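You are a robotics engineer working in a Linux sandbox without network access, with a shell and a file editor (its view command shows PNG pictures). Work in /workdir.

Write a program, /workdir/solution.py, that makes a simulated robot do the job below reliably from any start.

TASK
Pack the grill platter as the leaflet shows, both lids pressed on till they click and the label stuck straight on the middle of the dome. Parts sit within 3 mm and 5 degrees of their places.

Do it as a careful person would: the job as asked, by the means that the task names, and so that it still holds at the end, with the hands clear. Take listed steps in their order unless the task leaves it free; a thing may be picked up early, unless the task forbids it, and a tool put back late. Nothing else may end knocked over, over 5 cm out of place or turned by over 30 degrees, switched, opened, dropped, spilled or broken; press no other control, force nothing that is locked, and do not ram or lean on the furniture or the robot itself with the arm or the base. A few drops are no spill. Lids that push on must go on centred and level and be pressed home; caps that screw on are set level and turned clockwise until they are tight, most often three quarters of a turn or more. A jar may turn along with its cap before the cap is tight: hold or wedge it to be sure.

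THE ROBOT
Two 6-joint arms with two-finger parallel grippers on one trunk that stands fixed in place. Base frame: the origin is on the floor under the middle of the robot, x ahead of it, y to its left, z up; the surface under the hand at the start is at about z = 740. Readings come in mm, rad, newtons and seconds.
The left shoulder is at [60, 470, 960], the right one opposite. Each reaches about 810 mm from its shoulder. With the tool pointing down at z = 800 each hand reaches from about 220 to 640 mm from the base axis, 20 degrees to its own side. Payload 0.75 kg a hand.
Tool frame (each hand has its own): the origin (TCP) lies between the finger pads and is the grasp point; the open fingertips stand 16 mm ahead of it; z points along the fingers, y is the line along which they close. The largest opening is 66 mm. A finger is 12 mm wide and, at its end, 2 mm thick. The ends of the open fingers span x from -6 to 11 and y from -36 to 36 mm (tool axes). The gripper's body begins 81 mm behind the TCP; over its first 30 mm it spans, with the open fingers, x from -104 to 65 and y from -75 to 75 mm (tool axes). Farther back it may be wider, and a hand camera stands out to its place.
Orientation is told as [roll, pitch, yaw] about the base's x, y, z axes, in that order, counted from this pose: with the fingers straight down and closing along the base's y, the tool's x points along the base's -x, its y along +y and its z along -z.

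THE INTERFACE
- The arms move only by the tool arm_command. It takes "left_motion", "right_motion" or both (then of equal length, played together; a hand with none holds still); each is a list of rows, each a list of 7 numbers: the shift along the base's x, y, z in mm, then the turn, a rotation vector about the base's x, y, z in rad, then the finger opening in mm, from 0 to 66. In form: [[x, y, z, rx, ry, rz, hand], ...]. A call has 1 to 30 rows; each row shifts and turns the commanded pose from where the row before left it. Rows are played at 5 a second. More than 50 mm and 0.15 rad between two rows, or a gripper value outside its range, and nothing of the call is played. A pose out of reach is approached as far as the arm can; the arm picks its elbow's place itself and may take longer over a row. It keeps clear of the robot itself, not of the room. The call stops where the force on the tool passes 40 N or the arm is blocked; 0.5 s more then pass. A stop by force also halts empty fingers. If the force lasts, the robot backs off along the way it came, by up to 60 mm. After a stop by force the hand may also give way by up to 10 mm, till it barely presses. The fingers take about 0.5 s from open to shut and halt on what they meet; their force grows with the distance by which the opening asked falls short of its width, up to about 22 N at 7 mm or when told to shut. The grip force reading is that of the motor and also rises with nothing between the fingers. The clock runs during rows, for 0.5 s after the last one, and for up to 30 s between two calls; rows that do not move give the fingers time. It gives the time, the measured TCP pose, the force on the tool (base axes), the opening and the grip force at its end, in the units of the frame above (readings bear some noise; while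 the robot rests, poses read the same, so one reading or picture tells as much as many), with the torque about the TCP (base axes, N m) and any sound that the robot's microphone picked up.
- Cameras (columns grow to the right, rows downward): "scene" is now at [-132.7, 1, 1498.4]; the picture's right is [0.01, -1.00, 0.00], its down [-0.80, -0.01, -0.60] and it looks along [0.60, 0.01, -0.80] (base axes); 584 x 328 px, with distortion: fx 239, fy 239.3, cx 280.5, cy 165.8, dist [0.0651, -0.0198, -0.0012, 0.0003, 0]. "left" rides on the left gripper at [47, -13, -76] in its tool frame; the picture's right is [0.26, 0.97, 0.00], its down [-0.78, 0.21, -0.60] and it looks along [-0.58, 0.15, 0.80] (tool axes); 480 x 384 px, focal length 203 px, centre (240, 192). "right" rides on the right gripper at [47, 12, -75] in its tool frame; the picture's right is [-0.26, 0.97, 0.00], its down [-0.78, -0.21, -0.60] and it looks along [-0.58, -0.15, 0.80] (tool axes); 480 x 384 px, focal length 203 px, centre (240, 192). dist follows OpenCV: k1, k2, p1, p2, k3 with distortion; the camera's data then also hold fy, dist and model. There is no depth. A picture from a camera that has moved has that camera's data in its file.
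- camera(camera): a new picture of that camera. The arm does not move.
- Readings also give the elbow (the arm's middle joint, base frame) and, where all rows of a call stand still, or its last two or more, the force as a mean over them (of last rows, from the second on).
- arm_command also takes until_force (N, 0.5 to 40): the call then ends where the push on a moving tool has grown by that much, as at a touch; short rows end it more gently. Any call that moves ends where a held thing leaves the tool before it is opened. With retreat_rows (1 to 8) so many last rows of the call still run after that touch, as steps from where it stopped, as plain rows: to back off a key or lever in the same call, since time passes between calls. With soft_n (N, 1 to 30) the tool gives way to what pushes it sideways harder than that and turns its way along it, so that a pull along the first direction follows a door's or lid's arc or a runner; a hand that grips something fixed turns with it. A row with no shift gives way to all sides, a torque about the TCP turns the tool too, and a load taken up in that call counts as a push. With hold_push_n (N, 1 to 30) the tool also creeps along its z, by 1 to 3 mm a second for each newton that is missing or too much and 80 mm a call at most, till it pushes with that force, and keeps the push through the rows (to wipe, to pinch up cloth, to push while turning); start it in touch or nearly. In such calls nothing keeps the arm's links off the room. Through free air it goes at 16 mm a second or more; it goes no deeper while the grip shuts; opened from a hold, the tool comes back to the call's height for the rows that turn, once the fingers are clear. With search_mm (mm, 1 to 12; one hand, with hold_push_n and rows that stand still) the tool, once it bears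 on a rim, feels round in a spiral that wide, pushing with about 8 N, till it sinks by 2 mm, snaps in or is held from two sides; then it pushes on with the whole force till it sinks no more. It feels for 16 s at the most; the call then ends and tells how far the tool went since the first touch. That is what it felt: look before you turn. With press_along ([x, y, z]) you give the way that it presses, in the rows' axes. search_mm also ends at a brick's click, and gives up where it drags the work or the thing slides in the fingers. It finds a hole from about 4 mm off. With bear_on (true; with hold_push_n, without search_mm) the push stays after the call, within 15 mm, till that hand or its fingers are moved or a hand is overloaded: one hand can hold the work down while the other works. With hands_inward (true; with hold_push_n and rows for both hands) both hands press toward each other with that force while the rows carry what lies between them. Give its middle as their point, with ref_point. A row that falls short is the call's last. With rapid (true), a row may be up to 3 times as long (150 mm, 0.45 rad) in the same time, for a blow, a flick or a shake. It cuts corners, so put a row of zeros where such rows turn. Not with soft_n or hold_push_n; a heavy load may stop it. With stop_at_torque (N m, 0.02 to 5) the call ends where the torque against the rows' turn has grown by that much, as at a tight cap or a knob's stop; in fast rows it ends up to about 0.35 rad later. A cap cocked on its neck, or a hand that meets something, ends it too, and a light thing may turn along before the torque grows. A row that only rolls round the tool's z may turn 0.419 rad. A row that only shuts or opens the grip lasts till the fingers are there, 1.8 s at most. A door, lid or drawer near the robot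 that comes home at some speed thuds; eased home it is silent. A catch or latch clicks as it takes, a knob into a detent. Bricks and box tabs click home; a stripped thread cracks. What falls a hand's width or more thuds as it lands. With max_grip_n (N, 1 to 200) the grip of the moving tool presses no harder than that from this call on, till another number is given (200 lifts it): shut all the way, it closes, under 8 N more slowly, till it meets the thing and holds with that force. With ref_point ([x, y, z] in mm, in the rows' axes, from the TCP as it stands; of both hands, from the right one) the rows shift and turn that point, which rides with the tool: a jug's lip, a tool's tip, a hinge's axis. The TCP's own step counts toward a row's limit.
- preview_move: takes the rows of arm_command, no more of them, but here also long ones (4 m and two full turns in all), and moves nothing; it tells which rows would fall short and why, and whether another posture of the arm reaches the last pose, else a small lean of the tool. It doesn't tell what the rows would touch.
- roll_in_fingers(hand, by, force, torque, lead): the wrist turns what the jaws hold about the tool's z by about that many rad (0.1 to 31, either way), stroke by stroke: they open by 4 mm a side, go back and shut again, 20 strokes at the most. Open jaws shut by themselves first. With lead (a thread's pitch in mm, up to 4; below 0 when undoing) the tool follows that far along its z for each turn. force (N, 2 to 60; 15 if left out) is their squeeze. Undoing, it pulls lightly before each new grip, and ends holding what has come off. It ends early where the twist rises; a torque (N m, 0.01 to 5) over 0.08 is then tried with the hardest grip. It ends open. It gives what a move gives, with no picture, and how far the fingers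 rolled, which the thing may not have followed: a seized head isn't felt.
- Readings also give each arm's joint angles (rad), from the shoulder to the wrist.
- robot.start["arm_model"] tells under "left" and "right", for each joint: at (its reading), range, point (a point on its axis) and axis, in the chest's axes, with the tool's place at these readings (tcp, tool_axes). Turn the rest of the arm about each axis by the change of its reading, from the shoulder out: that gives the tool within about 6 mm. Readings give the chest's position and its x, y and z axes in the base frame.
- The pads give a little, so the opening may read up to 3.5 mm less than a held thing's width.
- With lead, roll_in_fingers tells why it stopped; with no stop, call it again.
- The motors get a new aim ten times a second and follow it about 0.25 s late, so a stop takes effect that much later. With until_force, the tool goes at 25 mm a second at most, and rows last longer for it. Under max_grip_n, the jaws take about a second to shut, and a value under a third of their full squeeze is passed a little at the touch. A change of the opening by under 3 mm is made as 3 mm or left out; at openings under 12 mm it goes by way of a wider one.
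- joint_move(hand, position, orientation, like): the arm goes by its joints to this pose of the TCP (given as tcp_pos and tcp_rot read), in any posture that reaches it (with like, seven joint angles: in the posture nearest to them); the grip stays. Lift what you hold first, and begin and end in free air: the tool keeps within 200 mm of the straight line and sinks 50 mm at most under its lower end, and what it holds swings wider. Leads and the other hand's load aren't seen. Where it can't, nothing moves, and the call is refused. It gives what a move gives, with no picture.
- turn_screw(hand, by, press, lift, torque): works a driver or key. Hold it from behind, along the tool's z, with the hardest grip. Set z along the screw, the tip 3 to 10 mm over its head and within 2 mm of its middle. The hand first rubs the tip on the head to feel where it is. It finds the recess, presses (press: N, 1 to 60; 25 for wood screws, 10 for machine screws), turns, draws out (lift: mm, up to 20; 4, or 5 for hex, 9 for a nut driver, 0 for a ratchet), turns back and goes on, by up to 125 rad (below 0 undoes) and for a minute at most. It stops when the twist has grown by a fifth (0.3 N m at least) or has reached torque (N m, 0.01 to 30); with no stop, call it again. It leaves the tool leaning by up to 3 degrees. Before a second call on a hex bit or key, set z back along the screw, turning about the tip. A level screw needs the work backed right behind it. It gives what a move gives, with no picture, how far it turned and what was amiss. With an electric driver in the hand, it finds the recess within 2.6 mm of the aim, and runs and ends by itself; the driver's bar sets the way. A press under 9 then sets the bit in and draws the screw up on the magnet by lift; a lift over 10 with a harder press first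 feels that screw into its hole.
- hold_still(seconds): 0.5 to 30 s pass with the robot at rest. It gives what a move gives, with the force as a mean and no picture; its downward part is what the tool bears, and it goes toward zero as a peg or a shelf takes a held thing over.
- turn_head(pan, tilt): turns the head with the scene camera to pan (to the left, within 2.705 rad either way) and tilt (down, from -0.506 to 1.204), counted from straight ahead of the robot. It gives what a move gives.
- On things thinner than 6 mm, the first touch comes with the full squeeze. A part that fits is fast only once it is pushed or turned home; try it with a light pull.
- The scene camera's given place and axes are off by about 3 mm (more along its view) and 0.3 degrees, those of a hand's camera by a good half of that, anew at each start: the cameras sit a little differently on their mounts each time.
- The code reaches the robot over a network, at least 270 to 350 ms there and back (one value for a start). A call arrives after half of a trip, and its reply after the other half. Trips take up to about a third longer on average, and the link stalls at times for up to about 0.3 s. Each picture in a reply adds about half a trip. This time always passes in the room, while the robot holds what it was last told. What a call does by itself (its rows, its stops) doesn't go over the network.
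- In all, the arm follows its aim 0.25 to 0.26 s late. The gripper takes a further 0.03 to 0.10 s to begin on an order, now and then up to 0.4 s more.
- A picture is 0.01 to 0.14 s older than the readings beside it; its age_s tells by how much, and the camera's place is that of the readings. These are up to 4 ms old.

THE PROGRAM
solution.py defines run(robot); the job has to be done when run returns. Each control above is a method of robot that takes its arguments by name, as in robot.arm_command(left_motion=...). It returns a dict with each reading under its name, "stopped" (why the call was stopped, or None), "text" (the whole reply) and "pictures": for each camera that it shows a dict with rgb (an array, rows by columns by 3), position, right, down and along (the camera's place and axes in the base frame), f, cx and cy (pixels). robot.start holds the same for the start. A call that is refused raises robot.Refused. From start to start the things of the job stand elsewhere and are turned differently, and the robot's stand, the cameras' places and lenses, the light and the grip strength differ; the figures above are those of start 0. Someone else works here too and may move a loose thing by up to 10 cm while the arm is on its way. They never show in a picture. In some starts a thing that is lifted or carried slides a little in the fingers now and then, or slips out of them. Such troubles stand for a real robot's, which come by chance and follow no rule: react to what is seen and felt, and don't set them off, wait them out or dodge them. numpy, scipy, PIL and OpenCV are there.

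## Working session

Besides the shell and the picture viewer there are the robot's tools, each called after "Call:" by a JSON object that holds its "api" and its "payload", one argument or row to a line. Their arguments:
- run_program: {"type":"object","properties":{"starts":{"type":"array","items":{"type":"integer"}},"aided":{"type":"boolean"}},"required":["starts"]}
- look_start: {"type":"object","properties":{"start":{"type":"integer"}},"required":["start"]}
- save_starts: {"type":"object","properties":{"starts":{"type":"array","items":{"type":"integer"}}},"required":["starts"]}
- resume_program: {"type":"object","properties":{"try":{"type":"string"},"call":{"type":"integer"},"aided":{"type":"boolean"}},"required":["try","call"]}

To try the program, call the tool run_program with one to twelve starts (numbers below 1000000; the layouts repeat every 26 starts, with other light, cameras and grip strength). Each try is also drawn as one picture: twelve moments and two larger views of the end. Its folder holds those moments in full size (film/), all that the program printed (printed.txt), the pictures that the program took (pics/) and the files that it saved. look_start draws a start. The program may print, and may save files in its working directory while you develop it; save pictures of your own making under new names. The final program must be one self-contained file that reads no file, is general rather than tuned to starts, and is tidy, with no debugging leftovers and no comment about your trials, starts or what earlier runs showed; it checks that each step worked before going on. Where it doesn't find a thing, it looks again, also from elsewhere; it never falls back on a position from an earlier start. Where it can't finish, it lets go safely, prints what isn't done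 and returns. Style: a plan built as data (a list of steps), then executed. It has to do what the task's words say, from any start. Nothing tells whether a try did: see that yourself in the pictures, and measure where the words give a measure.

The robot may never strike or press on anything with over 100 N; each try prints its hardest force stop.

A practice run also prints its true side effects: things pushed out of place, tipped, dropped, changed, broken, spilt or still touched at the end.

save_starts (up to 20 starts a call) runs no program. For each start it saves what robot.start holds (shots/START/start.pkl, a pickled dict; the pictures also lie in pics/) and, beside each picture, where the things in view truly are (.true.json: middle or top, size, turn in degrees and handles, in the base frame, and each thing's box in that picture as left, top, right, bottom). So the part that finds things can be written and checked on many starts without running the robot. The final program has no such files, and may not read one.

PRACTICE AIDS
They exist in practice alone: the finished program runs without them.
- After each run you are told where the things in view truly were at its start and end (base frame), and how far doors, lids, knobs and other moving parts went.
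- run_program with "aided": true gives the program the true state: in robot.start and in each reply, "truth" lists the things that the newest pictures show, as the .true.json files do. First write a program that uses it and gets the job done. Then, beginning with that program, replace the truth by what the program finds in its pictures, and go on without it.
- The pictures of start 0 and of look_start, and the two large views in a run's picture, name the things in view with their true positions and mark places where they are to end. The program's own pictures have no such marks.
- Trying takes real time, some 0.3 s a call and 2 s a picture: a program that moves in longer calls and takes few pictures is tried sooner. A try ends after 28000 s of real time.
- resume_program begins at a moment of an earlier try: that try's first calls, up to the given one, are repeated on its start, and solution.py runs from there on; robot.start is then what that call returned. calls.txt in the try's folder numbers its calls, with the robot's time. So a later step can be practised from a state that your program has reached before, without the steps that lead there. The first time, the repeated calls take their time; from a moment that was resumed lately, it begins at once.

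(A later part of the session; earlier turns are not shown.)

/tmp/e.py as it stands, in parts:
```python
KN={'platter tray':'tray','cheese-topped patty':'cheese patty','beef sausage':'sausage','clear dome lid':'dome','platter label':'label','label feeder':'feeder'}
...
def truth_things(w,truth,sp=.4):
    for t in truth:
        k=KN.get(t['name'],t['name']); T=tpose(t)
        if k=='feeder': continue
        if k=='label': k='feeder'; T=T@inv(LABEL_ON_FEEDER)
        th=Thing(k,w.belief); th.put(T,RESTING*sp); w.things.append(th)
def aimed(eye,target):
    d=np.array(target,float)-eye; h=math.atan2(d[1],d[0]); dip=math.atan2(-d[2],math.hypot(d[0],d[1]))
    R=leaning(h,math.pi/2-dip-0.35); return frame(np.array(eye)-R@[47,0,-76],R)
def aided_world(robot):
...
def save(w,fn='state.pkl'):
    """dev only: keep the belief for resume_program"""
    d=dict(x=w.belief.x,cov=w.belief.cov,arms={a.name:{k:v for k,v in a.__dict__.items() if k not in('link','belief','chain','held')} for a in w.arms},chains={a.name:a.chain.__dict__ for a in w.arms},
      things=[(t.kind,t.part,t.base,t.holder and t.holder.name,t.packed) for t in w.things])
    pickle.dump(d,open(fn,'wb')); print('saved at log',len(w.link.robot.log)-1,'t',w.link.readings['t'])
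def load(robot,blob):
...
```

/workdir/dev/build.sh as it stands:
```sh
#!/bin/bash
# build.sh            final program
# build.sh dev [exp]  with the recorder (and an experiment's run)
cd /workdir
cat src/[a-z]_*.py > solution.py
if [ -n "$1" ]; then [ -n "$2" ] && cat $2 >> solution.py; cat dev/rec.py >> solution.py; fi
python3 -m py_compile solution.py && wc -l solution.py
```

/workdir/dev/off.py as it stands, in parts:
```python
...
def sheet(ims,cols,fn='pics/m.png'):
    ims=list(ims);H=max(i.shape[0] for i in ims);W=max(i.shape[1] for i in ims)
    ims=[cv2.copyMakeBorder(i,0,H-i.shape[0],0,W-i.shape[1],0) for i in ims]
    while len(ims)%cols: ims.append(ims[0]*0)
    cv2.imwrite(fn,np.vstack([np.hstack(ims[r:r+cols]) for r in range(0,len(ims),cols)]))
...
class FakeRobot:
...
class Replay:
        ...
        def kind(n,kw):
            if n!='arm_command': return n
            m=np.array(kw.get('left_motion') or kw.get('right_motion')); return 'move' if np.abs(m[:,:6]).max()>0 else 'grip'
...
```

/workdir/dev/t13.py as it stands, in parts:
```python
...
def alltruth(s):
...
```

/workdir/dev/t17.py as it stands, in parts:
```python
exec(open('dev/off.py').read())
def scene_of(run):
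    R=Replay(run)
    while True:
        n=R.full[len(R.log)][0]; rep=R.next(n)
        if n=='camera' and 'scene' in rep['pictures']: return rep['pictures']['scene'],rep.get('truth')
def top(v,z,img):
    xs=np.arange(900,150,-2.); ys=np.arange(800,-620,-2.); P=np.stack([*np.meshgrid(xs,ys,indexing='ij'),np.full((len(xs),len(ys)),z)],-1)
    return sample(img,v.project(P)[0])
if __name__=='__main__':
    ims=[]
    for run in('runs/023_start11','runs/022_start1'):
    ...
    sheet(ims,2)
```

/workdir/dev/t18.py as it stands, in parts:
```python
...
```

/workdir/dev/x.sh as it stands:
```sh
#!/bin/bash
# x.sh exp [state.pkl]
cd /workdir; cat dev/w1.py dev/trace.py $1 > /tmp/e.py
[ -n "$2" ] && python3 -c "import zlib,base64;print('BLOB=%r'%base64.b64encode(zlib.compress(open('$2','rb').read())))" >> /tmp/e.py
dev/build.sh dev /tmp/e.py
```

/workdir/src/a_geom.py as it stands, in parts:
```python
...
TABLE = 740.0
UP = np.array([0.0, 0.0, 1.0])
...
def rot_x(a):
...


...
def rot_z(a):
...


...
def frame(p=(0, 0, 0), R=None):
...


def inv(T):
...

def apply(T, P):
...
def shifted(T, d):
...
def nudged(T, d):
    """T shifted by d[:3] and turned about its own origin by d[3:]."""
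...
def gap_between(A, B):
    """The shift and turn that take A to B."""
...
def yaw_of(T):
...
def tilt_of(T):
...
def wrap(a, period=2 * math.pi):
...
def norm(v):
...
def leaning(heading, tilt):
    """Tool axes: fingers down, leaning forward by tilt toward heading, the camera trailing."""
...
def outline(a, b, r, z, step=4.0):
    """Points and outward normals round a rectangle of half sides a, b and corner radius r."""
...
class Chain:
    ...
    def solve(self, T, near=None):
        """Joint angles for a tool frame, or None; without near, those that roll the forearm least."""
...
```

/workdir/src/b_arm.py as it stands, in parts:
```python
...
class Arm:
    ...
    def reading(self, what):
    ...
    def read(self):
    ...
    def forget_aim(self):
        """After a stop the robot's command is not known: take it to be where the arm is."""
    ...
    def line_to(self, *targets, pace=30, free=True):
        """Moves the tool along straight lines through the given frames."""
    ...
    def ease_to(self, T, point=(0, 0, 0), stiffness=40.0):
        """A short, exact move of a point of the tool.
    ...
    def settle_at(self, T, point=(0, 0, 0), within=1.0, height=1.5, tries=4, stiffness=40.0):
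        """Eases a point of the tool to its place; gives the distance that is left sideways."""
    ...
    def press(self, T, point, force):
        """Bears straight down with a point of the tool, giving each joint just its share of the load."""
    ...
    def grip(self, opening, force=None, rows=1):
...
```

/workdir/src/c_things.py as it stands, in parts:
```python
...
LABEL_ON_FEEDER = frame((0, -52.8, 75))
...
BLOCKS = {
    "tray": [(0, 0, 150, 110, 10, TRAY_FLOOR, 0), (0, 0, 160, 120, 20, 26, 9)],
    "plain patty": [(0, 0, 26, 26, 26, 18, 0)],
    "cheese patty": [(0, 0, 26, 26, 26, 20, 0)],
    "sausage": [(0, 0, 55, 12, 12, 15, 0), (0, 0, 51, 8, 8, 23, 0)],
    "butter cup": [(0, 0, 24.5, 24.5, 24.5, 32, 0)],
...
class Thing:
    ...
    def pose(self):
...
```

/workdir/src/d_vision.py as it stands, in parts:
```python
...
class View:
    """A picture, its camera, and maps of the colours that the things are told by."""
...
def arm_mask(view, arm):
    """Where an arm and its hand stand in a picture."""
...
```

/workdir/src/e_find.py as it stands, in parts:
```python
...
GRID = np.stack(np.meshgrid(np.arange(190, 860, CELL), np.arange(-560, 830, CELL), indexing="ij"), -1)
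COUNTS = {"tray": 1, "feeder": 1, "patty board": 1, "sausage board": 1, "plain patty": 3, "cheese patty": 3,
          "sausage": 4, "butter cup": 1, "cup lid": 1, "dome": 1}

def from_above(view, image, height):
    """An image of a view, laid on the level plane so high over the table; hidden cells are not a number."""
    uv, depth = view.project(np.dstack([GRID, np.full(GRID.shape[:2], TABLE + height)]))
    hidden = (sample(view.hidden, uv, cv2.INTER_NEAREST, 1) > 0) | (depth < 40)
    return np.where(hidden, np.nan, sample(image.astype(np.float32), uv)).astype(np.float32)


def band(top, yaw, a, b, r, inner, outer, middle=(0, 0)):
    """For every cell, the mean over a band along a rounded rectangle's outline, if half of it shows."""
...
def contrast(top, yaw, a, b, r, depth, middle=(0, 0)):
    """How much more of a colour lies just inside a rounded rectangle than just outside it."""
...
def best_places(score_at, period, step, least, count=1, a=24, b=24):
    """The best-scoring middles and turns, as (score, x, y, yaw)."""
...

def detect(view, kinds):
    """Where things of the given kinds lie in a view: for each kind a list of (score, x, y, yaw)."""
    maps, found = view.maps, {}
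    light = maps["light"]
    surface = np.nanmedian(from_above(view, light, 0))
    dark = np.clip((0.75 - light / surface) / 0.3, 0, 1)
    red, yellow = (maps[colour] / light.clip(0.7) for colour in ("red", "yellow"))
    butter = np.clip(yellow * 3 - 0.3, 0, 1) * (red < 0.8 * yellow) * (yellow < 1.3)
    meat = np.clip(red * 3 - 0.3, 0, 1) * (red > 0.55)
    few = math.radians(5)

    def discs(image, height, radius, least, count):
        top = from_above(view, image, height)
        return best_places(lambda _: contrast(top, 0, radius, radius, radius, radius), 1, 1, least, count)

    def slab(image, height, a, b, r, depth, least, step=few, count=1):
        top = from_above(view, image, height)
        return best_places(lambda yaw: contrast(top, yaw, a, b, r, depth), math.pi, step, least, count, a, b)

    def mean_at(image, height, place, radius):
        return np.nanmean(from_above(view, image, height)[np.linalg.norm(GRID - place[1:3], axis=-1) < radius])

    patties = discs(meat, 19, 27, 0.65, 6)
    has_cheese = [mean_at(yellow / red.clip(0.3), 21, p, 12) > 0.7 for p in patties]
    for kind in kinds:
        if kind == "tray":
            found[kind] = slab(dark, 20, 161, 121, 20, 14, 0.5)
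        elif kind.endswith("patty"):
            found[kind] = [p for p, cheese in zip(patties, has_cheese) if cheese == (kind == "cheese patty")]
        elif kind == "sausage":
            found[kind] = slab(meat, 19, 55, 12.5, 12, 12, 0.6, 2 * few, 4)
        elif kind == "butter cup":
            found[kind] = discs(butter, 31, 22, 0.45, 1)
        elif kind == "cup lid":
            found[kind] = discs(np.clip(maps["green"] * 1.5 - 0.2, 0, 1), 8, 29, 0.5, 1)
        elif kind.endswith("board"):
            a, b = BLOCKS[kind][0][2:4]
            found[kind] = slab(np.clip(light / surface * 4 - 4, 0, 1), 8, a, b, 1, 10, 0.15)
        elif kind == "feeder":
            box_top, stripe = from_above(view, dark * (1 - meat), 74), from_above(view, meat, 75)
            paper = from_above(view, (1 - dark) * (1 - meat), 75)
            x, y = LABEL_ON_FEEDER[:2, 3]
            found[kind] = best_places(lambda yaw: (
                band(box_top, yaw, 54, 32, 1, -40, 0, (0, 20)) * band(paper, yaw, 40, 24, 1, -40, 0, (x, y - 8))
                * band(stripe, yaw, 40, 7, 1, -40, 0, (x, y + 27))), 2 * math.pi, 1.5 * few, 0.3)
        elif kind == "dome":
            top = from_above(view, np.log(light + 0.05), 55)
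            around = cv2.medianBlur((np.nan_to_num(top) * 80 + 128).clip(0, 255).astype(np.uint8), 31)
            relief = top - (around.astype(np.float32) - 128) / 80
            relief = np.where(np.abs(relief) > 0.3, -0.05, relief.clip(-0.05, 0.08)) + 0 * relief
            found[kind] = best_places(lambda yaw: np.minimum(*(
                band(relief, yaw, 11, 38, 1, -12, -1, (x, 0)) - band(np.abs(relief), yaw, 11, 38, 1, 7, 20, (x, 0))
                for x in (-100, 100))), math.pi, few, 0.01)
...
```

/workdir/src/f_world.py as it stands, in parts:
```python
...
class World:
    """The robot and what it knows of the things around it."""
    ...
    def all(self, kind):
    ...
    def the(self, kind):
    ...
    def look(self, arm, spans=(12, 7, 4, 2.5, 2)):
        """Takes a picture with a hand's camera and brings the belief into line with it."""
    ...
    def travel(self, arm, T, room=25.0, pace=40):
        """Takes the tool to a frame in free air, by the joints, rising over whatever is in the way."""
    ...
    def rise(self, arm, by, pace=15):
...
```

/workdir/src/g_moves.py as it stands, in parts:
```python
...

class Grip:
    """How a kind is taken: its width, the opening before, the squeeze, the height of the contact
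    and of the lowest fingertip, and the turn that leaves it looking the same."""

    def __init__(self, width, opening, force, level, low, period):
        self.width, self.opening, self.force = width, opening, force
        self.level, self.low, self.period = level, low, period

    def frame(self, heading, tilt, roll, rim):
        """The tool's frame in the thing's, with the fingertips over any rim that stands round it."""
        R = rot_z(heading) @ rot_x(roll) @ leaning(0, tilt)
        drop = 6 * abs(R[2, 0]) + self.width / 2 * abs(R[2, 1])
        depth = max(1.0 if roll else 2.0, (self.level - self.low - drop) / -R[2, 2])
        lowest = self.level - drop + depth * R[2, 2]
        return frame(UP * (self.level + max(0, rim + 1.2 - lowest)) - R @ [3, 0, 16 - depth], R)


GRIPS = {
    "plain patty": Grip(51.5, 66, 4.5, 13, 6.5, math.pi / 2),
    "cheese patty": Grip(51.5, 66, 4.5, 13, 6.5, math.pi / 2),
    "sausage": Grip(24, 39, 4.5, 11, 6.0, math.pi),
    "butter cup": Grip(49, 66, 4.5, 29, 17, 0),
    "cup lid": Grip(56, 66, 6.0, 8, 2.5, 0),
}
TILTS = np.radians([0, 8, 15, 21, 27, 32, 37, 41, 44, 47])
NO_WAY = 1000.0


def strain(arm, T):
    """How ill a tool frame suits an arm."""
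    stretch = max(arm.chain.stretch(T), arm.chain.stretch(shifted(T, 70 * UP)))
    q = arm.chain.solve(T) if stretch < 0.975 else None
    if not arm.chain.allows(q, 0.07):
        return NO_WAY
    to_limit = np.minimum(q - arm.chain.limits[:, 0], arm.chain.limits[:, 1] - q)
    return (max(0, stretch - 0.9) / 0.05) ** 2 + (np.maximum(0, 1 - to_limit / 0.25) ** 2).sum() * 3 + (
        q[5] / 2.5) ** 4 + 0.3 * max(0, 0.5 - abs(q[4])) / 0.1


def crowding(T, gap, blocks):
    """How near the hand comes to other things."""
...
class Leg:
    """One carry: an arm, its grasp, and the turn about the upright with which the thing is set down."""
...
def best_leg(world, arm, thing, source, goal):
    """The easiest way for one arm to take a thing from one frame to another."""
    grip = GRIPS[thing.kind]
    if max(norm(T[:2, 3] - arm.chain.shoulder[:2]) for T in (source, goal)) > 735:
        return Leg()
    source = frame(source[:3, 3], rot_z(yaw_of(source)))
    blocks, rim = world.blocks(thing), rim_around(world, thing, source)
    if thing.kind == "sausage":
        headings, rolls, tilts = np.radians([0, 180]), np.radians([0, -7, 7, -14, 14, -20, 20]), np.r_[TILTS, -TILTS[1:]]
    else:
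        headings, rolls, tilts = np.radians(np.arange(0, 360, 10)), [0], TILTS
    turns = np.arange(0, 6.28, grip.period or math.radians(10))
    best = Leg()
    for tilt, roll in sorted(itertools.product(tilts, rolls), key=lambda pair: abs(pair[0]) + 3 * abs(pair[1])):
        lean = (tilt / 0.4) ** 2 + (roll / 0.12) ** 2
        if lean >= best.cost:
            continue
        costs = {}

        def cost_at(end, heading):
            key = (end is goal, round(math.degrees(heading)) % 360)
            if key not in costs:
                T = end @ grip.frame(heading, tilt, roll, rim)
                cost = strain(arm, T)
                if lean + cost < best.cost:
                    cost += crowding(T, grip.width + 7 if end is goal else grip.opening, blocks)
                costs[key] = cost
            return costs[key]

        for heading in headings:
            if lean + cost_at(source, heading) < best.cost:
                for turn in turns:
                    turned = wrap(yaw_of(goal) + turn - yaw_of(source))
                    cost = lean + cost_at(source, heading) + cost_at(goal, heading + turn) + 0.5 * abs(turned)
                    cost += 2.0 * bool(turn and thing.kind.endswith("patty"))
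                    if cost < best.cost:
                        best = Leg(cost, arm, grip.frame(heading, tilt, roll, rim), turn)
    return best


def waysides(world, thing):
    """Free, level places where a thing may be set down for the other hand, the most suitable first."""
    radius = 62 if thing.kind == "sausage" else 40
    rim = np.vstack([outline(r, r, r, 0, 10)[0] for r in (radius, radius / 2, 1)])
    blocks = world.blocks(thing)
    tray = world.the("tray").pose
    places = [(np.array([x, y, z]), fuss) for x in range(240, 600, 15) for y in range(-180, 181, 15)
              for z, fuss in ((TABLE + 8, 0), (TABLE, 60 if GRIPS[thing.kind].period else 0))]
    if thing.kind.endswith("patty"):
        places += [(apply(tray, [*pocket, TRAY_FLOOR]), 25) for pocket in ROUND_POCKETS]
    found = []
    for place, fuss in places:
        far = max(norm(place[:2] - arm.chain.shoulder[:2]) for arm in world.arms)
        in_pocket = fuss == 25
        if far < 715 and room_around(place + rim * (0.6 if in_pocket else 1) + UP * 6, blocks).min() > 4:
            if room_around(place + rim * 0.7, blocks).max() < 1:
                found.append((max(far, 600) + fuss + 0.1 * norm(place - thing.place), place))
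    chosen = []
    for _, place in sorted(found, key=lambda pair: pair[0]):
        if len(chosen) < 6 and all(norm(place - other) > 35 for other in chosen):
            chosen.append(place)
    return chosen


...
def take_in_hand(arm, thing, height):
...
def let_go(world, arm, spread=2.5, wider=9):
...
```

```bash
cd /workdir; python3 - <<'E'
s=open('src/e_find.py').read()
s=s.replace("(yellow < 1.3)","(yellow < 1.4)").replace("meat = np.clip(red * 3 - 0.3, 0, 1) * (red > 0.55)","meat = np.clip(red * 3 - 0.3, 0, 1) * (1 - butter)")
s=s.replace('''def from_above(view, image, height):
    """An image of a view, laid on the level plane so high over the table; hidden cells are not a number."""''','''def from_above(view, image, height):
    """An image of a view, laid on the level plane so high over the table; hidden cells are not a number."""''')
s=s.replace('''    def discs(image, height, radius, least, count):
        top = from_above(view, image, height)
        return best_places(lambda _: contrast(top, 0, radius, radius, radius, radius), 1, 1, least, count)

    def slab(image, height, a, b, r, depth, least, step=few, count=1):
        top = from_above(view, image, height)
        return best_places(lambda yaw: contrast(top, yaw, a, b, r, depth), math.pi, step, least, count, a, b)
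''','''    def discs(image, height, radius, least, count, where=1):
        top = from_above(view, image, height)
        return best_places(lambda _: contrast(top, 0, radius, radius, radius, radius) * where, 1, 1, least, count)

    def slab(image, height, a, b, r, depth, least, step=few, count=1, where=1):
        top = from_above(view, image, height)
        return best_places(lambda yaw: contrast(top, yaw, a, b, r, depth) * where, math.pi, step, least, count, a, b)
''')
s=s.replace("patties = discs(meat, 19, 27, 0.65, 6)","patties = discs(meat, 19, 27, 0.65, 6, BEFORE_LEAFLET)\n    sausages = slab(meat, 19, 55, 12.5, 12, 12, 0.6, 2 * few, 4, BEFORE_LEAFLET)")
s=s.replace("found[kind] = slab(meat, 19, 55, 12.5, 12, 12, 0.6, 2 * few, 4)","found[kind] = sausages")
s=s.replace('''            found[kind] = slab(np.clip(light / surface * 4 - 4, 0, 1), 8, a, b, 1, 10, 0.15)''','''            goods = np.array(patties if kind == "patty board" else sausages).reshape(-1, 4)[:, 1:3]
            laden = np.linalg.norm(GRID[:, :, None] - goods, axis=-1).min(-1, initial=1000) < 90
            found[kind] = slab(np.clip(light / surface * 4 - 4, 0, 1), 8, a, b, 1, 10, 0.2, where=laden)''')
s=s.replace("2 * math.pi, 1.5 * few, 0.3)","2 * math.pi, 1.5 * few, 0.42)")
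s=s.replace("COUNTS = {","BEFORE_LEAFLET = GRID[..., 0] < 680\nCOUNTS = {")
open('src/e_find.py','w').write(s)
E
python3 dev/t18.py runs/023_start11 runs/022_start1 0 2 3 4 5 6 7 8 9 10 11 12 13 14 15 16 17 18 19 20 21 22 23 24 25 2>&1 | grep -v Warn | cut -c1-260 | sed 's/ | /|/g; s/,0\./,./g'
```

```text
23_start11 5s|try 3,0,.84|fer 11,4,.52|pad 3,1,.43|sad 2,1,.47|ply 6,0,.91|chy 8,0,.81|sae 458,11,.85|bup 2,0,.86|cud 3,0,.72|doe 4,0,.06
022_start1 5s|try 10,0,.82|fer 15,0,.60|pad 152,2,.52|sad 7,1,.53|ply 9,0,.89|chy 10,0,.82|sae 9,1,.86|bup 14,0,.71|cud 11,0,.75|doe 6,1,.05
0 5s|try 7,0,.84|fer!0|pad 6,0,.64|sad 6,0,.51|ply 7,0,.90|chy 7,0,.86|sae 6,0,.87|bup 5,0,.79|cud 7,0,.81|doe 20,1,.04
2 5s|try 7,0,.78|fer!0|pad 5,1,.66|sad 5,0,.44|ply 5,0,.91|chy 6,0,.85|sae 6,1,.86|bup 5,0,.80|cud 6,0,.82|doe 13,11,.05
3 5s|try 4,1,.78|fer!0|pad 7,1,.59|sad 5,0,.55|ply 7,0,.91|chy 6,0,.88|sae 5,1,.82|bup 10,0,.73|cud 7,0,.80|doe 6,0,.06
4 5s|try 4,1,.81|fer 5,1,.70|pad 2,1,.58|sad 3,1,.41|ply 7,0,.90|chy 7,0,.85|sae 2,1,.87|bup 3,0,.78|cud 6,0,.77|doe 798,3,.03
5 5s|try 6,0,.74|fer!0|pad 9,0,.67|sad 7,0,.44|ply 8,0,.85|chy 8,0,.80|sae 10,1,.83|bup 16,0,.66|cud 11,0,.67|doe 4,1,.06
6 5s|try 6,0,.72|fer!0|pad 7,1,.68|sad 7,1,.46|ply 7,0,.92|chy 8,0,.83|sae 7,1,.87|bup 7,0,.84|cud 8,0,.75|doe 16,1,.06
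7 5s|try 14,0,.76|fer!0|pad 10,1,.61|sad 10,1,.43|ply 10,0,.91|chy 11,0,.84|sae 11,1,.79|bup 16,0,.83|cud 12,0,.76|doe 568,17,.02
8 5s|try 8,0,.79|fer!0|pad 167,2,.54|sad 9,0,.54|ply 8,0,.87|chy 8,0,.80|sae 10,1,.86|bup 8,0,.72|cud 2,0,.86|doe 13,1,.06
9 5s|try 4,0,.77|fer!0|pad 2,0,.56|sad 3,1,.52|ply 2,0,.90|chy 2,0,.83|sae 4,0,.89|bup 3,0,.78|cud 3,0,.79|doe 3,0,.06
10 5s|try 11,0,.81|fer!0|pad 8,1,.60|sad 7,0,.45|ply 8,0,.90|chy 8,0,.83|sae 9,0,.86|bup 11,0,.79|cud 10,0,.70|doe 6,1,.05
11 5s|try 2,1,.79|fer 6,4,.59|pad 4,1,.53|sad 128,2,.40|ply 4,0,.91|chy 5,0,.87|sae 2,1,.89|bup 4,0,.88|cud 3,0,.71|doe 791,1,.02
12 5s|try 4,0,.84|fer!0|pad 4,1,.59|sad 4,0,.41|ply 4,0,.95|chy 5,0,.92|sae 5,1,.85|bup 6,0,.83|cud 4,0,.72|doe 17,0,.06
13 5s|try 6,1,.79|fer!0|pad 9,0,.53|sad 7,0,.46|ply 8,0,.86|chy 8,0,.79|sae 9,1,.83|bup 8,0,.77|cud 8,0,.77|doe 16,6,.04
14 5s|try 10,1,.75|fer 16,4,.67|pad 10,1,.51|sad 120,0,.44|ply 10,0,.86|chy 10,0,.79|sae 10,0,.81|bup 13,0,.71|cud 11,0,.76|doe 182,34,.04
15 5s|try 13,0,.87|fer!0|pad 9,0,.57|sad 9,0,.48|ply 11,0,.93|chy 12,0,.88|sae 10,0,.88|bup 11,0,.82|cud 10,0,.68|doe 924,70,.02
16 5s|try 4,0,.75|fer!0|pad 5,0,.68|sad 6,0,.53|ply 5,0,.89|chy 6,0,.84|sae 4,0,.83|bup 3,0,.67|cud 6,0,.79|doe 8,1,.06
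17 5s|try 5,0,.79|fer!0|pad 5,1,.69|sad 3,1,.44|ply 6,0,.92|chy 6,0,.87|sae 6,0,.89|bup 6,0,.76|cud 4,0,.84|doe 579,7,.02
18 5s|try 5,1,.85|fer!0|pad 6,1,.52|sad 6,0,.42|ply 4,0,.90|chy 5,0,.85|sae 8,0,.84|bup 8,0,.66|cud 7,0,.70|doe 9,4,.05
19 5s|try 4,1,.76|fer!0|pad 4,0,.56|sad 5,1,.48|ply 5,0,.88|chy 5,0,.84|sae 2,0,.83|bup 2,0,.73|cud 4,0,.75|doe 8,1,.06
20 5s|try 5,0,.82|fer 12,5,.65|pad 4,0,.56|sad 5,0,.47|ply 6,0,.91|chy 6,0,.86|sae 5,1,.82|bup 5,0,.73|cud 4,0,.77|doe 7,1,.06
21 5s|try 12,1,.71|fer!0|pad 13,0,.75|sad 10,1,.47|ply 11,0,.87|chy 14,0,.80|sae 14,1,.81|bup 13,0,.72|cud 14,0,.74|doe 6,3,.05
22 5s|try 4,1,.79|fer!0|pad 3,1,.54|sad 5,0,.39|ply 6,0,.92|chy 6,0,.88|sae 3,1,.84|bup 2,0,.74|cud 6,0,.78|doe 8,2,.06
23 5s|try 7,0,.82|fer!0|pad 2,0,.61|sad 4,1,.44|ply 3,0,.91|chy 2,0,.86|sae 4,1,.87|bup 5,0,.78|cud 3,0,.81|doe 648,15,.01
24 5s|try 11,0,.84|fer!0|pad 8,0,.58|sad 7,0,.51|ply 9,0,.92|chy 9,0,.89|sae 10,0,.82|bup 10,0,.85|cud 8,0,.87|doe 6,1,.06
25 5s|try 7,0,.78|fer!0|pad 5,0,.68|sad 5,1,.47|ply 7,0,.95|chy 8,0,.88|sae 4,1,.89|bup 4,0,.82|cud 5,0,.79|doe 307,72,.02
```

```bash
cd /workdir; cat > dev/t21.py <<'E'
import sys; A=sys.argv[1:]; __name__='x'
exec(open('dev/t13.py').read()); exec(open('dev/t17.py').read())
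ims=[]
for a in A:
    if a.isdigit():
        st=pickle.load(open(f'shots/{a}/start.pkl','rb')); w=World(FakeRobot(st)); v=View(st['pictures']['scene']); s=int(a)
        for arm in w.arms: v.hidden|=arm_mask(v,arm)
    else: v=View(scene_of(a)[0]); s=int(a.split('start')[1])%26
    F=detect(v,COUNTS)
    im=np.clip(np.dstack([np.nan_to_num(from_above(v,v.rgb[...,k],10)) for k in(2,1,0)]),0,255).astype(np.uint8); im=cv2.resize(im,None,fx=1.5,fy=1.5)
    for k,c in F.items():
        for sc,x,y,yaw in c:
            for b in BLOCKS[k][-1:] if k!='dome' else BLOCKS[k]:
                P=apply(frame([x,y,0],rot_z(yaw)),outline(*b[2:4],max(b[4],1),0)[0]+[b[0],b[1],0]); cv2.polylines(im,[((P[:,1::-1]-GRID[0,0,::-1])/CELL*1.5).astype(np.int32)],True,(0,255,0))
    ims.append(im[::-1,::-1].copy())
sheet(ims,2)
E
python3 dev/t21.py runs/023_start11 runs/022_start1 8 14 2>&1 | grep -v Warn
```

```text
(no output)
```

View /workdir/pics/m.png

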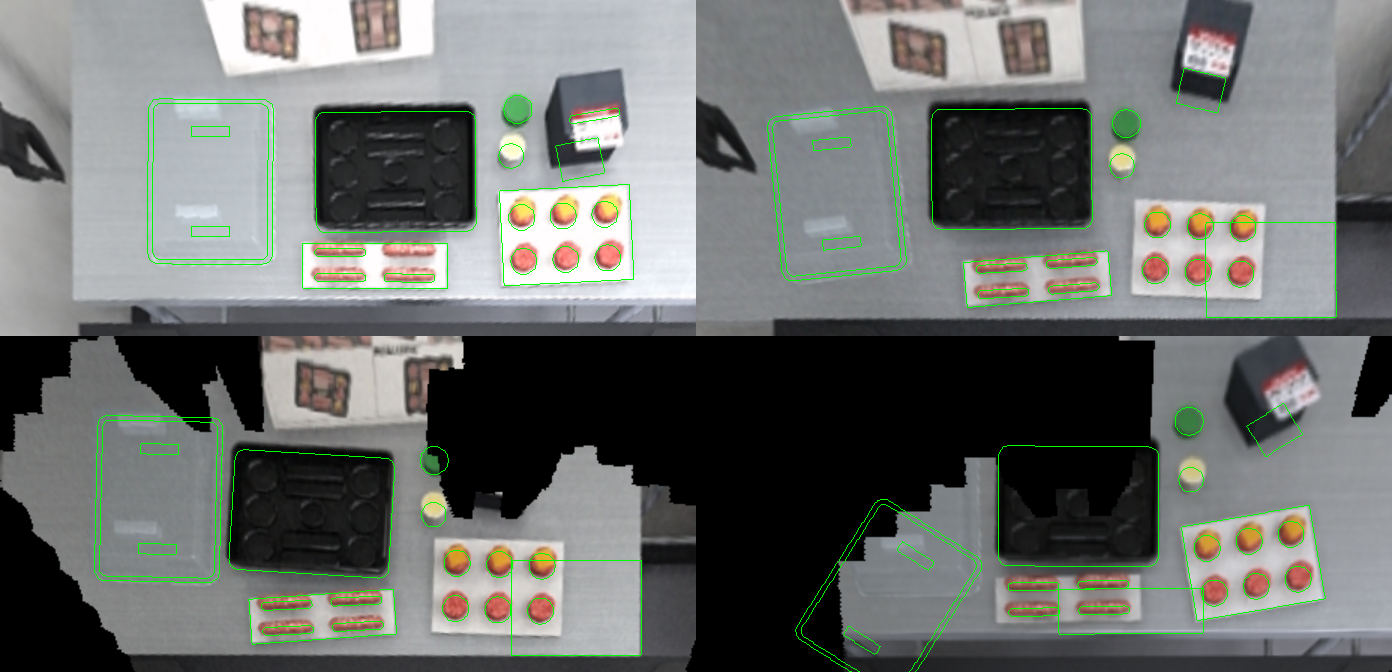

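```bash
cd /workdir; python3 - <<'E'
s=open('src/e_find.py').read()
a=s.index("def detect(view, kinds):")
s=s[:a]+'''class Search:
    """Looks for the kinds of things in one view, by their colours and their shapes as seen from above."""

    def __init__(self, view):
        self.view = view
        light = view.maps["light"]
        self.brightness = light / np.nanmedian(from_above(view, light, 0))
        self.dark = np.clip((0.75 - self.brightness) / 0.3, 0, 1)
        red, yellow = (view.maps[colour] / light.clip(0.7) for colour in ("red", "yellow"))
        self.cheese = yellow / red.clip(0.3)
        self.butter = np.clip(yellow * 3 - 0.3, 0, 1) * (red < 0.8 * yellow) * (yellow < 1.4)
        self.meat = np.clip(red * 3 - 0.3, 0, 1) * (1 - self.butter)
        self.known = {}

    def discs(self, image, height, radius, least, count=1, where=1):
        top = from_above(self.view, image, height)
        return best_places(lambda _: contrast(top, 0, radius, radius, radius, radius) * where, 1, 1, least, count)

    def slabs(self, image, height, a, b, r, depth, least, step=0.087, count=1, where=1):
        top = from_above(self.view, image, height)
        return best_places(lambda yaw: contrast(top, yaw, a, b, r, depth) * where, math.pi, step, least, count, a, b)

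    def where_food_may_lie(self):
        """Not on the leaflet's pictures, and not on the red band of the label."""
        where = GRID[..., 0] < 680
        for _, x, y, yaw in self.places("feeder"):
            stripe = apply(frame((x, y, TABLE), rot_z(yaw)) @ LABEL_ON_FEEDER, [0, 27, 0])
            sight = stripe - self.view.pose[:3, 3]
            where &= distances(stripe + sight * (TABLE + 19 - stripe[2]) / sight[2]) > 45
        return where

    def places(self, kind):
        """The places of a kind, as (score, x, y, yaw)."""
        if kind not in self.known:
            self.known[kind] = self.look_for(kind)
        return self.known[kind]

    def look_for(self, kind):
        view = self.view
        if kind == "tray":
            return self.slabs(self.dark, 20, 161, 121, 20, 14, 0.5)
        if kind == "patty":
            return self.discs(self.meat, 19, 27, 0.65, 6, self.where_food_may_lie())
        if kind.endswith("patty"):
            cheese = from_above(view, self.cheese, 21)
            return [p for p in self.places("patty")
                    if (np.nanmean(cheese[distances(p[1:]) < 12]) > 0.7) == (kind == "cheese patty")]
        if kind == "sausage":
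            return self.slabs(self.meat, 19, 55, 12.5, 12, 12, 0.6, 0.174, 4, self.where_food_may_lie())
        if kind == "butter cup":
            return self.discs(self.butter, 31, 22, 0.45)
        if kind == "cup lid":
            return self.discs(np.clip(view.maps["green"] * 1.5 - 0.2, 0, 1), 8, 29, 0.5)
        if kind.endswith("board"):
            goods = self.places(kind.split()[0])
            where = len(goods) and distances(np.mean(goods, 0)[1:]) < 60
            return self.slabs(np.clip(self.brightness * 4 - 4, 0, 1), 8, *BLOCKS[kind][0][2:4], 1, 10, 0.2, where=where)
        if kind == "feeder":
            lid, stripe, paper = (from_above(view, image, 75) for image in (
                self.dark * (1 - self.meat), self.meat, (1 - self.dark) * (1 - self.meat)))
            y = LABEL_ON_FEEDER[1, 3]
            return best_places(lambda yaw: (
                band(lid, yaw, 54, 32, 1, -40, 0, (0, 20)) * band(paper, yaw, 40, 24, 1, -40, 0, (0, y - 8))
                * band(stripe, yaw, 40, 7, 1, -40, 0, (0, y + 27))), 2 * math.pi, 0.131, 0.42)
        # The clear dome shows by its two ribs, which are a little lighter than what lies round them.
        top = from_above(view, np.log(self.brightness + 0.03), 55)
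        around = cv2.medianBlur((np.nan_to_num(top) * 80 + 128).clip(0, 255).astype(np.uint8), 31)
        relief = top - (around.astype(np.float32) - 128) / 80
        relief = np.where(np.abs(relief) > 0.3, -0.05, relief.clip(-0.05, 0.08))
        return best_places(lambda yaw: np.minimum(*(
            band(relief, yaw, 11, 38, 1, -12, -1, (x, 0)) - band(np.abs(relief), yaw, 11, 38, 1, 7, 20, (x, 0))
            for x in (-100, 100))), math.pi, 0.087, 0.025)
'''
s=s.replace("BEFORE_LEAFLET = GRID[..., 0] < 680\n","")
s=s.replace("def from_above(",'''def distances(point):
    return np.linalg.norm(GRID - point[:2], axis=-1)


def from_above(''')
open('src/e_find.py','w').write(s)
for f in('dev/t18.py','dev/t21.py'):
    t=open(f).read().replace("F=detect(v,COUNTS)","S=Search(v); F={k:S.places(k) for k in COUNTS}"); open(f,'w').write(t)
E
python3 dev/t18.py runs/023_start11 runs/022_start1 8 11 14 20 2>&1 | grep -v Warn | cut -c1-260 | sed 's/ | /|/g; s/,0\./,./g'
```

```text
23_start11 5s|try 3,0,.84|fer 10,4,.51|pad 3,1,.44|sad 2,1,.47|ply 6,0,.91|chy 8,0,.81|sae 2,1,.85|bup 2,0,.86|cud 3,0,.72|doe 4,2,.06
022_start1 5s|try 10,0,.82|fer 15,0,.59|pad 11,0,.44|sad 7,1,.53|ply 9,0,.89|chy 10,0,.82|sae 9,1,.85|bup 14,0,.71|cud 11,0,.75|doe 6,1,.05
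8 5s|try 8,0,.78|fer!0|pad 27,86,.42|sad 9,0,.56|ply 8,0,.87|chy 8,0,.80|sae 10,1,.86|bup 8,0,.72|cud 2,0,.86|doe 12,3,.06
11 5s|try 2,0,.78|fer 6,4,.58|pad 4,1,.54|sad 1,1,.40|ply 4,0,.91|chy 5,0,.87|sae 2,1,.89|bup 4,0,.88|cud 3,0,.71|doe!0
14 5s|try 10,0,.75|fer 15,4,.67|pad 10,1,.51|sad 8,0,.43|ply 10,0,.86|chy 10,0,.79|sae 10,0,.80|bup 13,0,.71|cud 11,0,.76|doe!0
20 5s|try 5,0,.82|fer 12,5,.64|pad 4,0,.55|sad 5,0,.48|ply 6,0,.91|chy 6,0,.86|sae 5,1,.82|bup 5,0,.73|cud 4,0,.77|doe 7,2,.06
```

```bash
cd /workdir; python3 - <<'E'
s=open('src/e_find.py').read()
a=s.index('            goods = self.places(kind.split()[0])'); b=s.index('        if kind == "feeder":')
s=s[:a]+'''            goods = np.array(self.places(kind.split()[0])).reshape(-1, 4)[:, 1:3]
            if len(goods) < 3:
                return []
            row = np.linalg.svd(goods - goods.mean(0))[2][0]
            top, near = from_above(view, np.clip(self.brightness * 4 - 4, 0, 1), 8), distances(goods.mean(0)) < 45
            return best_places(lambda yaw: contrast(top, yaw, *BLOCKS[kind][0][2:4], 1, 10) * near * (
                abs(rot_z(yaw)[:2, 0] @ row) > 0.9), math.pi, 0.087, 0.1)
'''+s[b:]
open('src/e_find.py','w').write(s)
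E
python3 dev/t18.py runs/023_start11 runs/022_start1 8 11 14 20 2>&1 | grep -v Warn | cut -c1-80 | sed 's/ | /|/g; s/,0\./,./g'
cat > dev/t22.py <<'E'
import sys; __name__='x'
exec(open('dev/t13.py').read())
# leaflet crops at every layout
ims=[]
for s in range(26):
    im=cv2.imread(f'shots/{s}/pics/000_scene.png'); ims.append(im[25:125,120:330])
sheet([cv2.resize(i,None,fx=1.4,fy=1.4,interpolation=cv2.INTER_CUBIC) for i in ims],5)
E
python3 dev/t22.py
```

```text
23_start11 5s|try 3,0,.84|fer 10,4,.51|pad 3,1,.44|sad 2,1,.47|ply
022_start1 5s|try 10,0,.82|fer 15,0,.59|pad 11,0,.44|sad 7,1,.53|p
8 5s|try 8,0,.78|fer!0|pad 11,1,.41|sad 9,0,.56|ply 8,0,.87|chy 
11 5s|try 2,0,.78|fer 6,4,.58|pad 4,1,.54|sad 1,1,.40|ply 4,0,.91
14 5s|try 10,0,.75|fer 15,4,.67|pad 10,1,.51|sad 8,0,.43|ply 10,0,
20 5s|try 5,0,.82|fer 12,5,.64|pad 4,0,.55|sad 5,0,.48|ply 6,0,.9
```

View /workdir/pics/m.png

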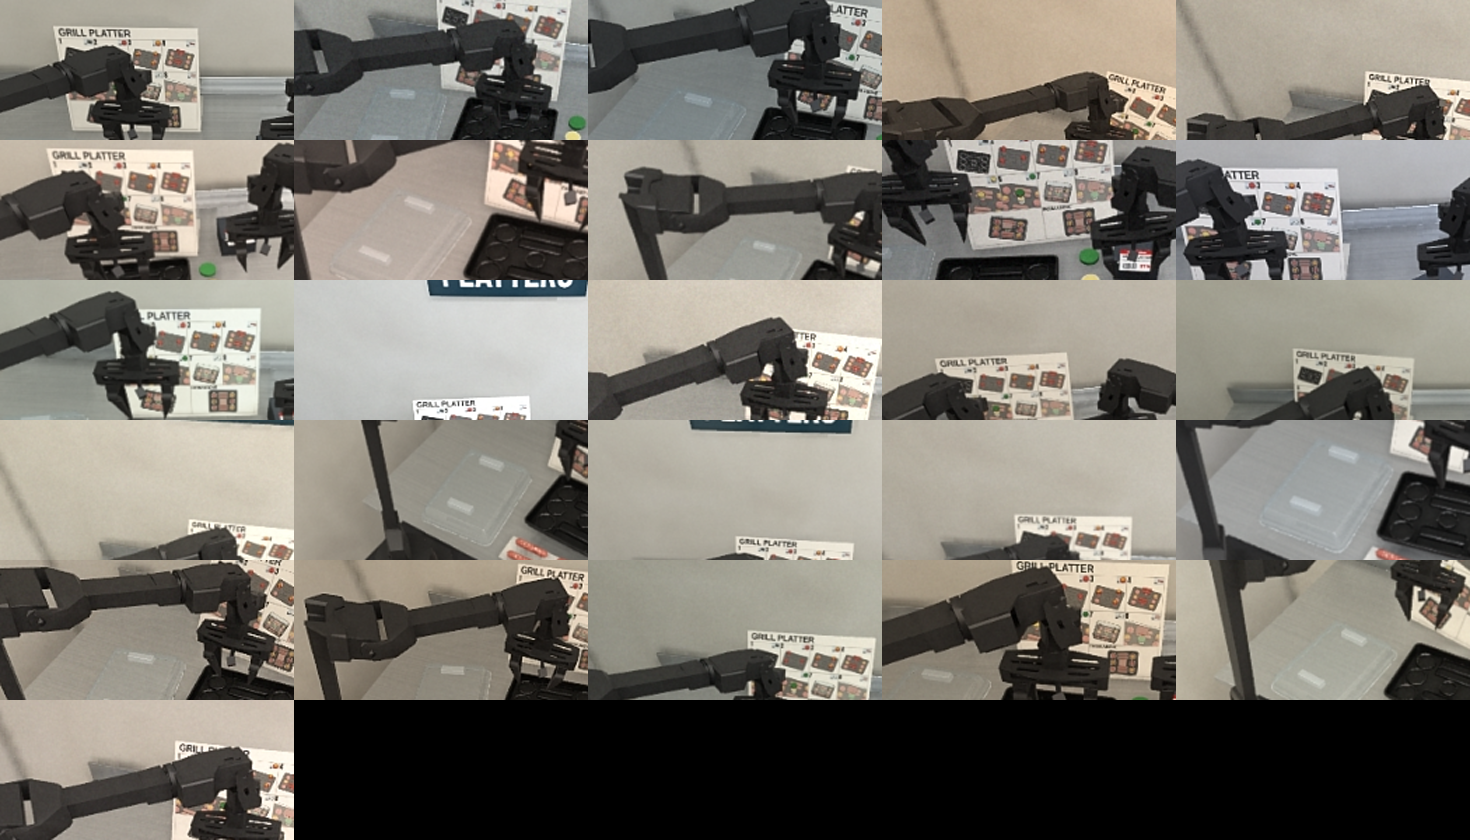

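```bash
cd /workdir
python3 - <<'E'
s=open('src/g_moves.py').read()
a=s.index("class Grip:"); b=s.index("def strain(")
s=s[:a]+'''class Grip:
    """How a kind is taken: its width, the opening before, the squeeze, the height of the contact
    and of the lowest fingertip, the turn that leaves it looking the same, and the ways to come at it."""

    def __init__(self, width, opening, force, level, low, period, headings=range(0, 360, 10), rolls=(0,), asides=(0,)):
        self.width, self.opening, self.force = width, opening, force
        self.level, self.low, self.period = level, low, period
        self.headings = np.radians(headings)
        tilts = TILTS if len(headings) > 2 else np.r_[TILTS, -TILTS[1:]]
        self.stances = sorted(itertools.product(tilts, np.radians(rolls), asides), key=self.awkwardness)

    @staticmethod
    def awkwardness(stance):
        return (stance[0] / 0.4) ** 2 + (stance[1] / 0.12) ** 2

    def frame(self, heading, stance, rim):
        """The tool's frame in the thing's, with the fingertips over any rim that stands round it."""
        tilt, roll, aside = stance
        R = rot_x(roll) @ leaning(0, tilt)
        drop = 6 * abs(R[2, 0]) + self.width / 2 * abs(R[2, 1])
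        depth = max(1.0 if roll else 2.0, (self.level - self.low - drop) / -R[2, 2])
        lowest = self.level - drop + depth * R[2, 2]
        contact = np.array([0, aside, self.level + max(0, rim + 1.2 - lowest)])
        return frame(R=rot_z(heading)) @ frame(contact - R @ [3, 0, 16 - depth], R)


TILTS = np.radians([0, 8, 15, 21, 27, 32, 37, 41, 44, 47])
GRIPS = {
    "plain patty": Grip(51.5, 66, 4.5, 13, 6.5, math.pi / 2),
    "cheese patty": Grip(51.5, 66, 4.5, 13, 6.5, math.pi / 2),
    "sausage": Grip(24, 39, 4.5, 11, 6.0, math.pi, (0, 180), (0, -7, 7, -14, 14, -20, 20)),
    "butter cup": Grip(49, 66, 4.5, 29, 17, 0),
    "cup lid": Grip(56, 66, 6.0, 8, 2.5, 0),
    "dome": Grip(20.6, 44, 15.0, 56, 47.5, math.pi, (90, 270), asides=(-100, 100)),
}
NO_WAY = 1000.0


'''+s[b:]
a=s.index('    if thing.kind == "sausage":\n        headings'); b=s.index("def waysides(")
s=s[:a]+'''    turns = np.arange(0, 6.28, grip.period or math.radians(10))
    best = Leg()
    for stance in grip.stances:
        lean = grip.awkwardness(stance)
        if lean >= best.cost:
            break
        costs = {}

        def cost_at(end, heading):
            key = (end is goal, round(math.degrees(heading)) % 360)
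            if key not in costs:
                T = end @ grip.frame(heading, stance, rim)
                cost = strain(arm, T)
                if lean + cost < best.cost:
                    cost += crowding(T, grip.width + 7 if end is goal else grip.opening, blocks)
                costs[key] = cost
            return costs[key]

        for heading in grip.headings:
            if lean + cost_at(source, heading) < best.cost:
                for turn in turns:
                    turned = wrap(yaw_of(goal) + turn - yaw_of(source))
                    cost = lean + cost_at(source, heading) + cost_at(goal, heading + turn) + 0.5 * abs(turned)
                    cost += 2.0 * bool(turn and thing.kind.endswith("patty"))
                    if cost < best.cost:
                        best = Leg(cost, arm, grip.frame(heading, stance, rim), turn)
    return best


'''+s[b:]
s=s.replace('''    places = [(np.array([x, y, z]), fuss) for x in range(240, 600, 15)''','''    nearest = min((apply(board.pose, board.body)[:, 0].min() for board in world.things if "board" in board.kind),
                  default=tray[0, 3] - 150)
    places = [(np.array([x, y, z]), fuss) for x in np.arange(nearest + 40, tray[0, 3] + 80, 15)''').replace("for y in range(-180, 181, 15)\n              for z, fuss","\n              for y in range(-180, 181, 15) for z, fuss").replace("15) \n","15)\n")
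open('src/g_moves.py','w').write(s)
E
cat > dev/t23.py <<'E'
import sys; A=sys.argv[1:]; __name__='x'
exec(open('dev/t13.py').read())
for s in map(int,A):
    st=pickle.load(open(f'shots/{s}/start.pkl','rb')); w=World(FakeRobot(st)); truth_things(w,alltruth(s)); tray=w.the('tray'); 
    if not w.all('dome'): print(s,'no dome'); continue
    d=w.the('dome'); goal=tray.pose@frame([0,0,20])
    leg=best_leg(w,w.left,d,d.pose,goal)
    if leg.arm is None: print(s,'FAIL'); continue
    A_,B=d.pose@leg.grasp,goal@frame(R=rot_z(leg.turn))@leg.grasp
    print(s,'cost %.1f tilt %.0f turn %.0f'%(leg.cost,np.degrees(tilt_of(leg.grasp)),np.degrees(wrap(yaw_of(goal)+leg.turn-yaw_of(d.pose)))),leg.grasp[:3,3],np.degrees(w.left.chain.solve(A_)),np.degrees(w.left.chain.solve(B)))
print(np.degrees(w.left.chain.limits).T)
E
python3 dev/t23.py $(seq 0 25)
```

```text
0 cost 0.9 tilt 0 turn -89 [-100.0   3.0  63.5] [-15.9  17.3 121.4   0.0  41.3  75.1] [ 18.3  35.9  82.9   0.0  61.2  20.3]
1 cost 0.9 tilt 0 turn 83 [100.0  -3.0  63.5] [ -9.8  43.1  73.7  -0.0  63.2 -92.8] [ 20.3  36.0  82.9   0.0  61.2  20.3]
2 cost 0.8 tilt 0 turn -85 [-100.0   3.0  63.5] [-21.3  13.5 128.0   0.0  38.5  66.7] [ 19.1  32.7  89.0   0.0  58.4  22.1]
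3 cost 0.9 tilt 0 turn -91 [-100.0   3.0  63.5] [-12.1  13.8 127.4   0.0  38.7  76.9] [ 20.4  42.0  71.5   0.0  66.5  18.4]
4 cost 0.9 tilt 0 turn -84 [-100.0   3.0  63.5] [ -0.5   6.8 138.8   0.0  34.4  87.5] [ 31.4  40.0  75.4   0.0  64.6  35.4]
5 cost 0.8 tilt 0 turn -86 [-100.0   3.0  63.5] [-18.7  10.9 132.3   0.0  36.8  69.3] [ 22.1  37.7  79.7   0.0  62.7  24.1]
6 cost 0.8 tilt 0 turn -82 [-100.0   3.0  63.5] [-22.3  11.1 131.9   0.0  37.0  62.7] [ 19.4  31.6  90.9   0.0  57.5  22.4]
7 cost 0.9 tilt 0 turn 82 [100.0  -3.0  63.5] [ -9.8  40.6  78.4  -0.0  61.0 -91.8] [ 19.1  31.2  91.7   0.0  57.2  19.1]
8 cost 0.9 tilt 0 turn -91 [-100.0   3.0  63.5] [ -9.7  21.8 113.5   0.0  44.7  78.3] [ 19.2  34.0  86.5   0.0  59.5  16.2]
9 cost 0.6 tilt 0 turn -72 [-100.0   3.0  63.5] [-22.0  12.3 129.9   0.0  37.8  50.0] [ 21.1  36.1  82.7   0.0  61.3  21.1]
10 cost 0.9 tilt 0 turn 78 [100.0  -3.0  63.5] [-14.0  42.0  75.7  -0.0  62.3 -92.0] [ 21.3  32.7  88.8   0.0  58.4  21.3]
11 cost 1.5 tilt 8 turn 90 [100.0  -1.8  64.6] [  3.5  48.8  62.7   8.6  68.2 -89.7] [ 37.5  47.5  61.2  -5.4  65.0  39.5]
12 cost 0.7 tilt 0 turn -75 [-100.0   3.0  63.5] [-24.4  13.9 127.2   0.0  38.9  49.6] [ 18.4  35.7  83.4   0.0  60.9  17.4]
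13 cost 1.0 tilt 8 turn 75 [100.0  -1.8  64.6] [ -9.0  48.7  63.0   8.6  67.8 -88.3] [ 24.7  40.4  74.7  -3.8  57.6  25.5]
14 cost 1.4 tilt 8 turn -92 [-100.0   1.8  64.6] [ 17.9  20.5 116.0 -10.4  46.6 116.3] [ 35.7  45.0  66.1  -5.1  62.5  36.8]
15 cost 0.9 tilt 0 turn 82 [100.0  -3.0  63.5] [ -7.5  41.6  76.5  -0.0  61.9 -95.5] [ 19.5  39.2  76.8   0.0  64.0  13.5]
16 cost 0.9 tilt 0 turn 82 [100.0  -3.0  63.5] [ -8.7  36.1  87.0  -0.0  56.9 -93.7] [ 21.7  37.6  79.9   0.0  62.5  18.7]
17 cost 0.9 tilt 0 turn 85 [100.0  -3.0  63.5] [-11.4  36.8  85.8  -0.0  57.4 -94.4] [ 19.1  31.7  90.6   0.0  57.6  21.1]
18 cost 0.7 tilt 0 turn -73 [-100.0   3.0  63.5] [-24.8   9.9 133.9   0.0  36.2  56.2] [ 20.0  36.0  82.8   0.0  61.2  28.0]
19 cost 0.8 tilt 0 turn -83 [-100.0   3.0  63.5] [-10.8  11.5 131.4   0.0  37.2  80.2] [ 21.9  32.3  89.5   0.0  58.1  29.9]
20 cost 0.9 tilt 0 turn 82 [100.0  -3.0  63.5] [ -9.0  36.6  86.0  -0.0  57.3 -91.0] [ 21.3  32.7  88.8   0.0  58.4  21.3]
21 cost 0.8 tilt 0 turn 78 [100.0  -3.0  63.5] [  0.2  37.1  85.2  -0.0  57.7 -76.8] [ 30.1  43.2  69.2   0.0  67.6  31.1]
22 cost 0.7 tilt 0 turn -76 [-100.0   3.0  63.5] [-18.3  14.0 127.1   0.0  38.9  57.7] [ 21.2  32.7  88.9   0.0  58.4  21.2]
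23 cost 0.8 tilt 0 turn -86 [-100.0   3.0  63.5] [-14.9  24.0 109.6   0.0  46.4  67.1] [ 20.0  37.5  80.0   0.0  62.5  16.0]
24 cost 0.8 tilt 0 turn -84 [-100.0   3.0  63.5] [-18.0   6.9 138.7   0.0  34.4  67.0] [ 20.6  32.8  88.7   0.0  58.5  21.6]
25 cost 0.8 tilt 0 turn 76 [100.0  -3.0  63.5] [-12.6  37.1  85.2  -0.0  57.7 -90.6] [ 20.5  34.9  84.9   0.0  60.3  18.5]
[[-175.0 -104.0   2.0 -175.0 -105.0 -175.0]
 [175.0  70.0 178.0 175.0 126.0 175.0]]
```

```bash
cd /workdir; cat > dev/exp10.py <<'E'
def run(robot):
    w=aided_world(robot); tray=w.the('tray'); d=w.the('dome'); L,R=w.left,w.right
    def state(tag,cam='left'):
        w.look(getattr(w,cam)); t={KN.get(t['name'],t['name']):t for t in robot.truth}
        a,b=t.get('dome'),t.get('tray')
        print(len(robot.log)-1,tag,'F',L.reading('contact_force'),'gap',L.gap,a and (a['centre'],a['yaw'],a['tilt'],a['foot_top_z']),b and (b['centre'],b['yaw']),w.link.sounds); w.link.sounds.clear()
    goal=lambda z:tray.pose@frame([0,0,z]); leg=best_leg(w,L,d,d.pose,goal(20)); G=leg.grasp; turn=frame(R=rot_z(leg.turn))
    L.opening=44
    w.travel(L,shifted(d.pose@G,UP*150)); state('high')
    L.line_to(shifted(d.pose@G,UP*70)); state('70')
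    L.line_to(shifted(d.pose@G,UP*25),pace=15); state('25')
    L.ease_to(d.pose@G); L.settle_at(d.pose@G); state('at')
    L.grip(0,15,rows=3); take_in_hand(L,d,56); state('shut')
    w.rise(L,50); state('lifted')
    A=d.pose; B=goal(50)@turn; dd=gap_between(A,B); far=lambda T:apply(T,d.body)[:,0].max(); P=[]
    for t in np.linspace(0,1,9)[1:]:
        T=nudged(A,dd*t); T[0,3]-=max(0,far(T)-far(A)*(1-t)-far(B)*t); P.append(T@inv(d.local))
    L.line_to(*P,pace=25); state('over')
    w.travel(R,aimed(apply(tray.pose,[290,-150,170]),apply(tray.pose,[100,0,20]))); state('over','right')
    L.line_to(goal(32)@turn@inv(d.local),pace=10); L.settle_at(goal(32)@turn@inv(d.local)); state('32'); state('32','right')
    save(w)
    for z in(26,22,18): L.ease_to(goal(z)@turn@inv(d.local)); state(z)
    state('down','right')
    let_go(w,L,wider=20); w.rise(L,50); state('free'); state('free','right')
    L.grip(0,200); T=goal(66)@turn@frame(R=G[:3,:3])@frame([-3,0,-16]); L.line_to(shifted(T,UP*50)); L.line_to(shifted(T,UP*8),pace=12); state('above')
    for f in(5,10,15,20,25,30):
        print(L.press(T,[3,0,16],f)); state('press %d tip z %.1f'%(f,apply(inv(tray.pose)@L.pose,[3,0,16])[2]))
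    L.forget_aim(); w.rise(L,60); state('end'); state('end','right')
E
dev/x.sh dev/exp10.py
```

```text
1477 solution.py
```

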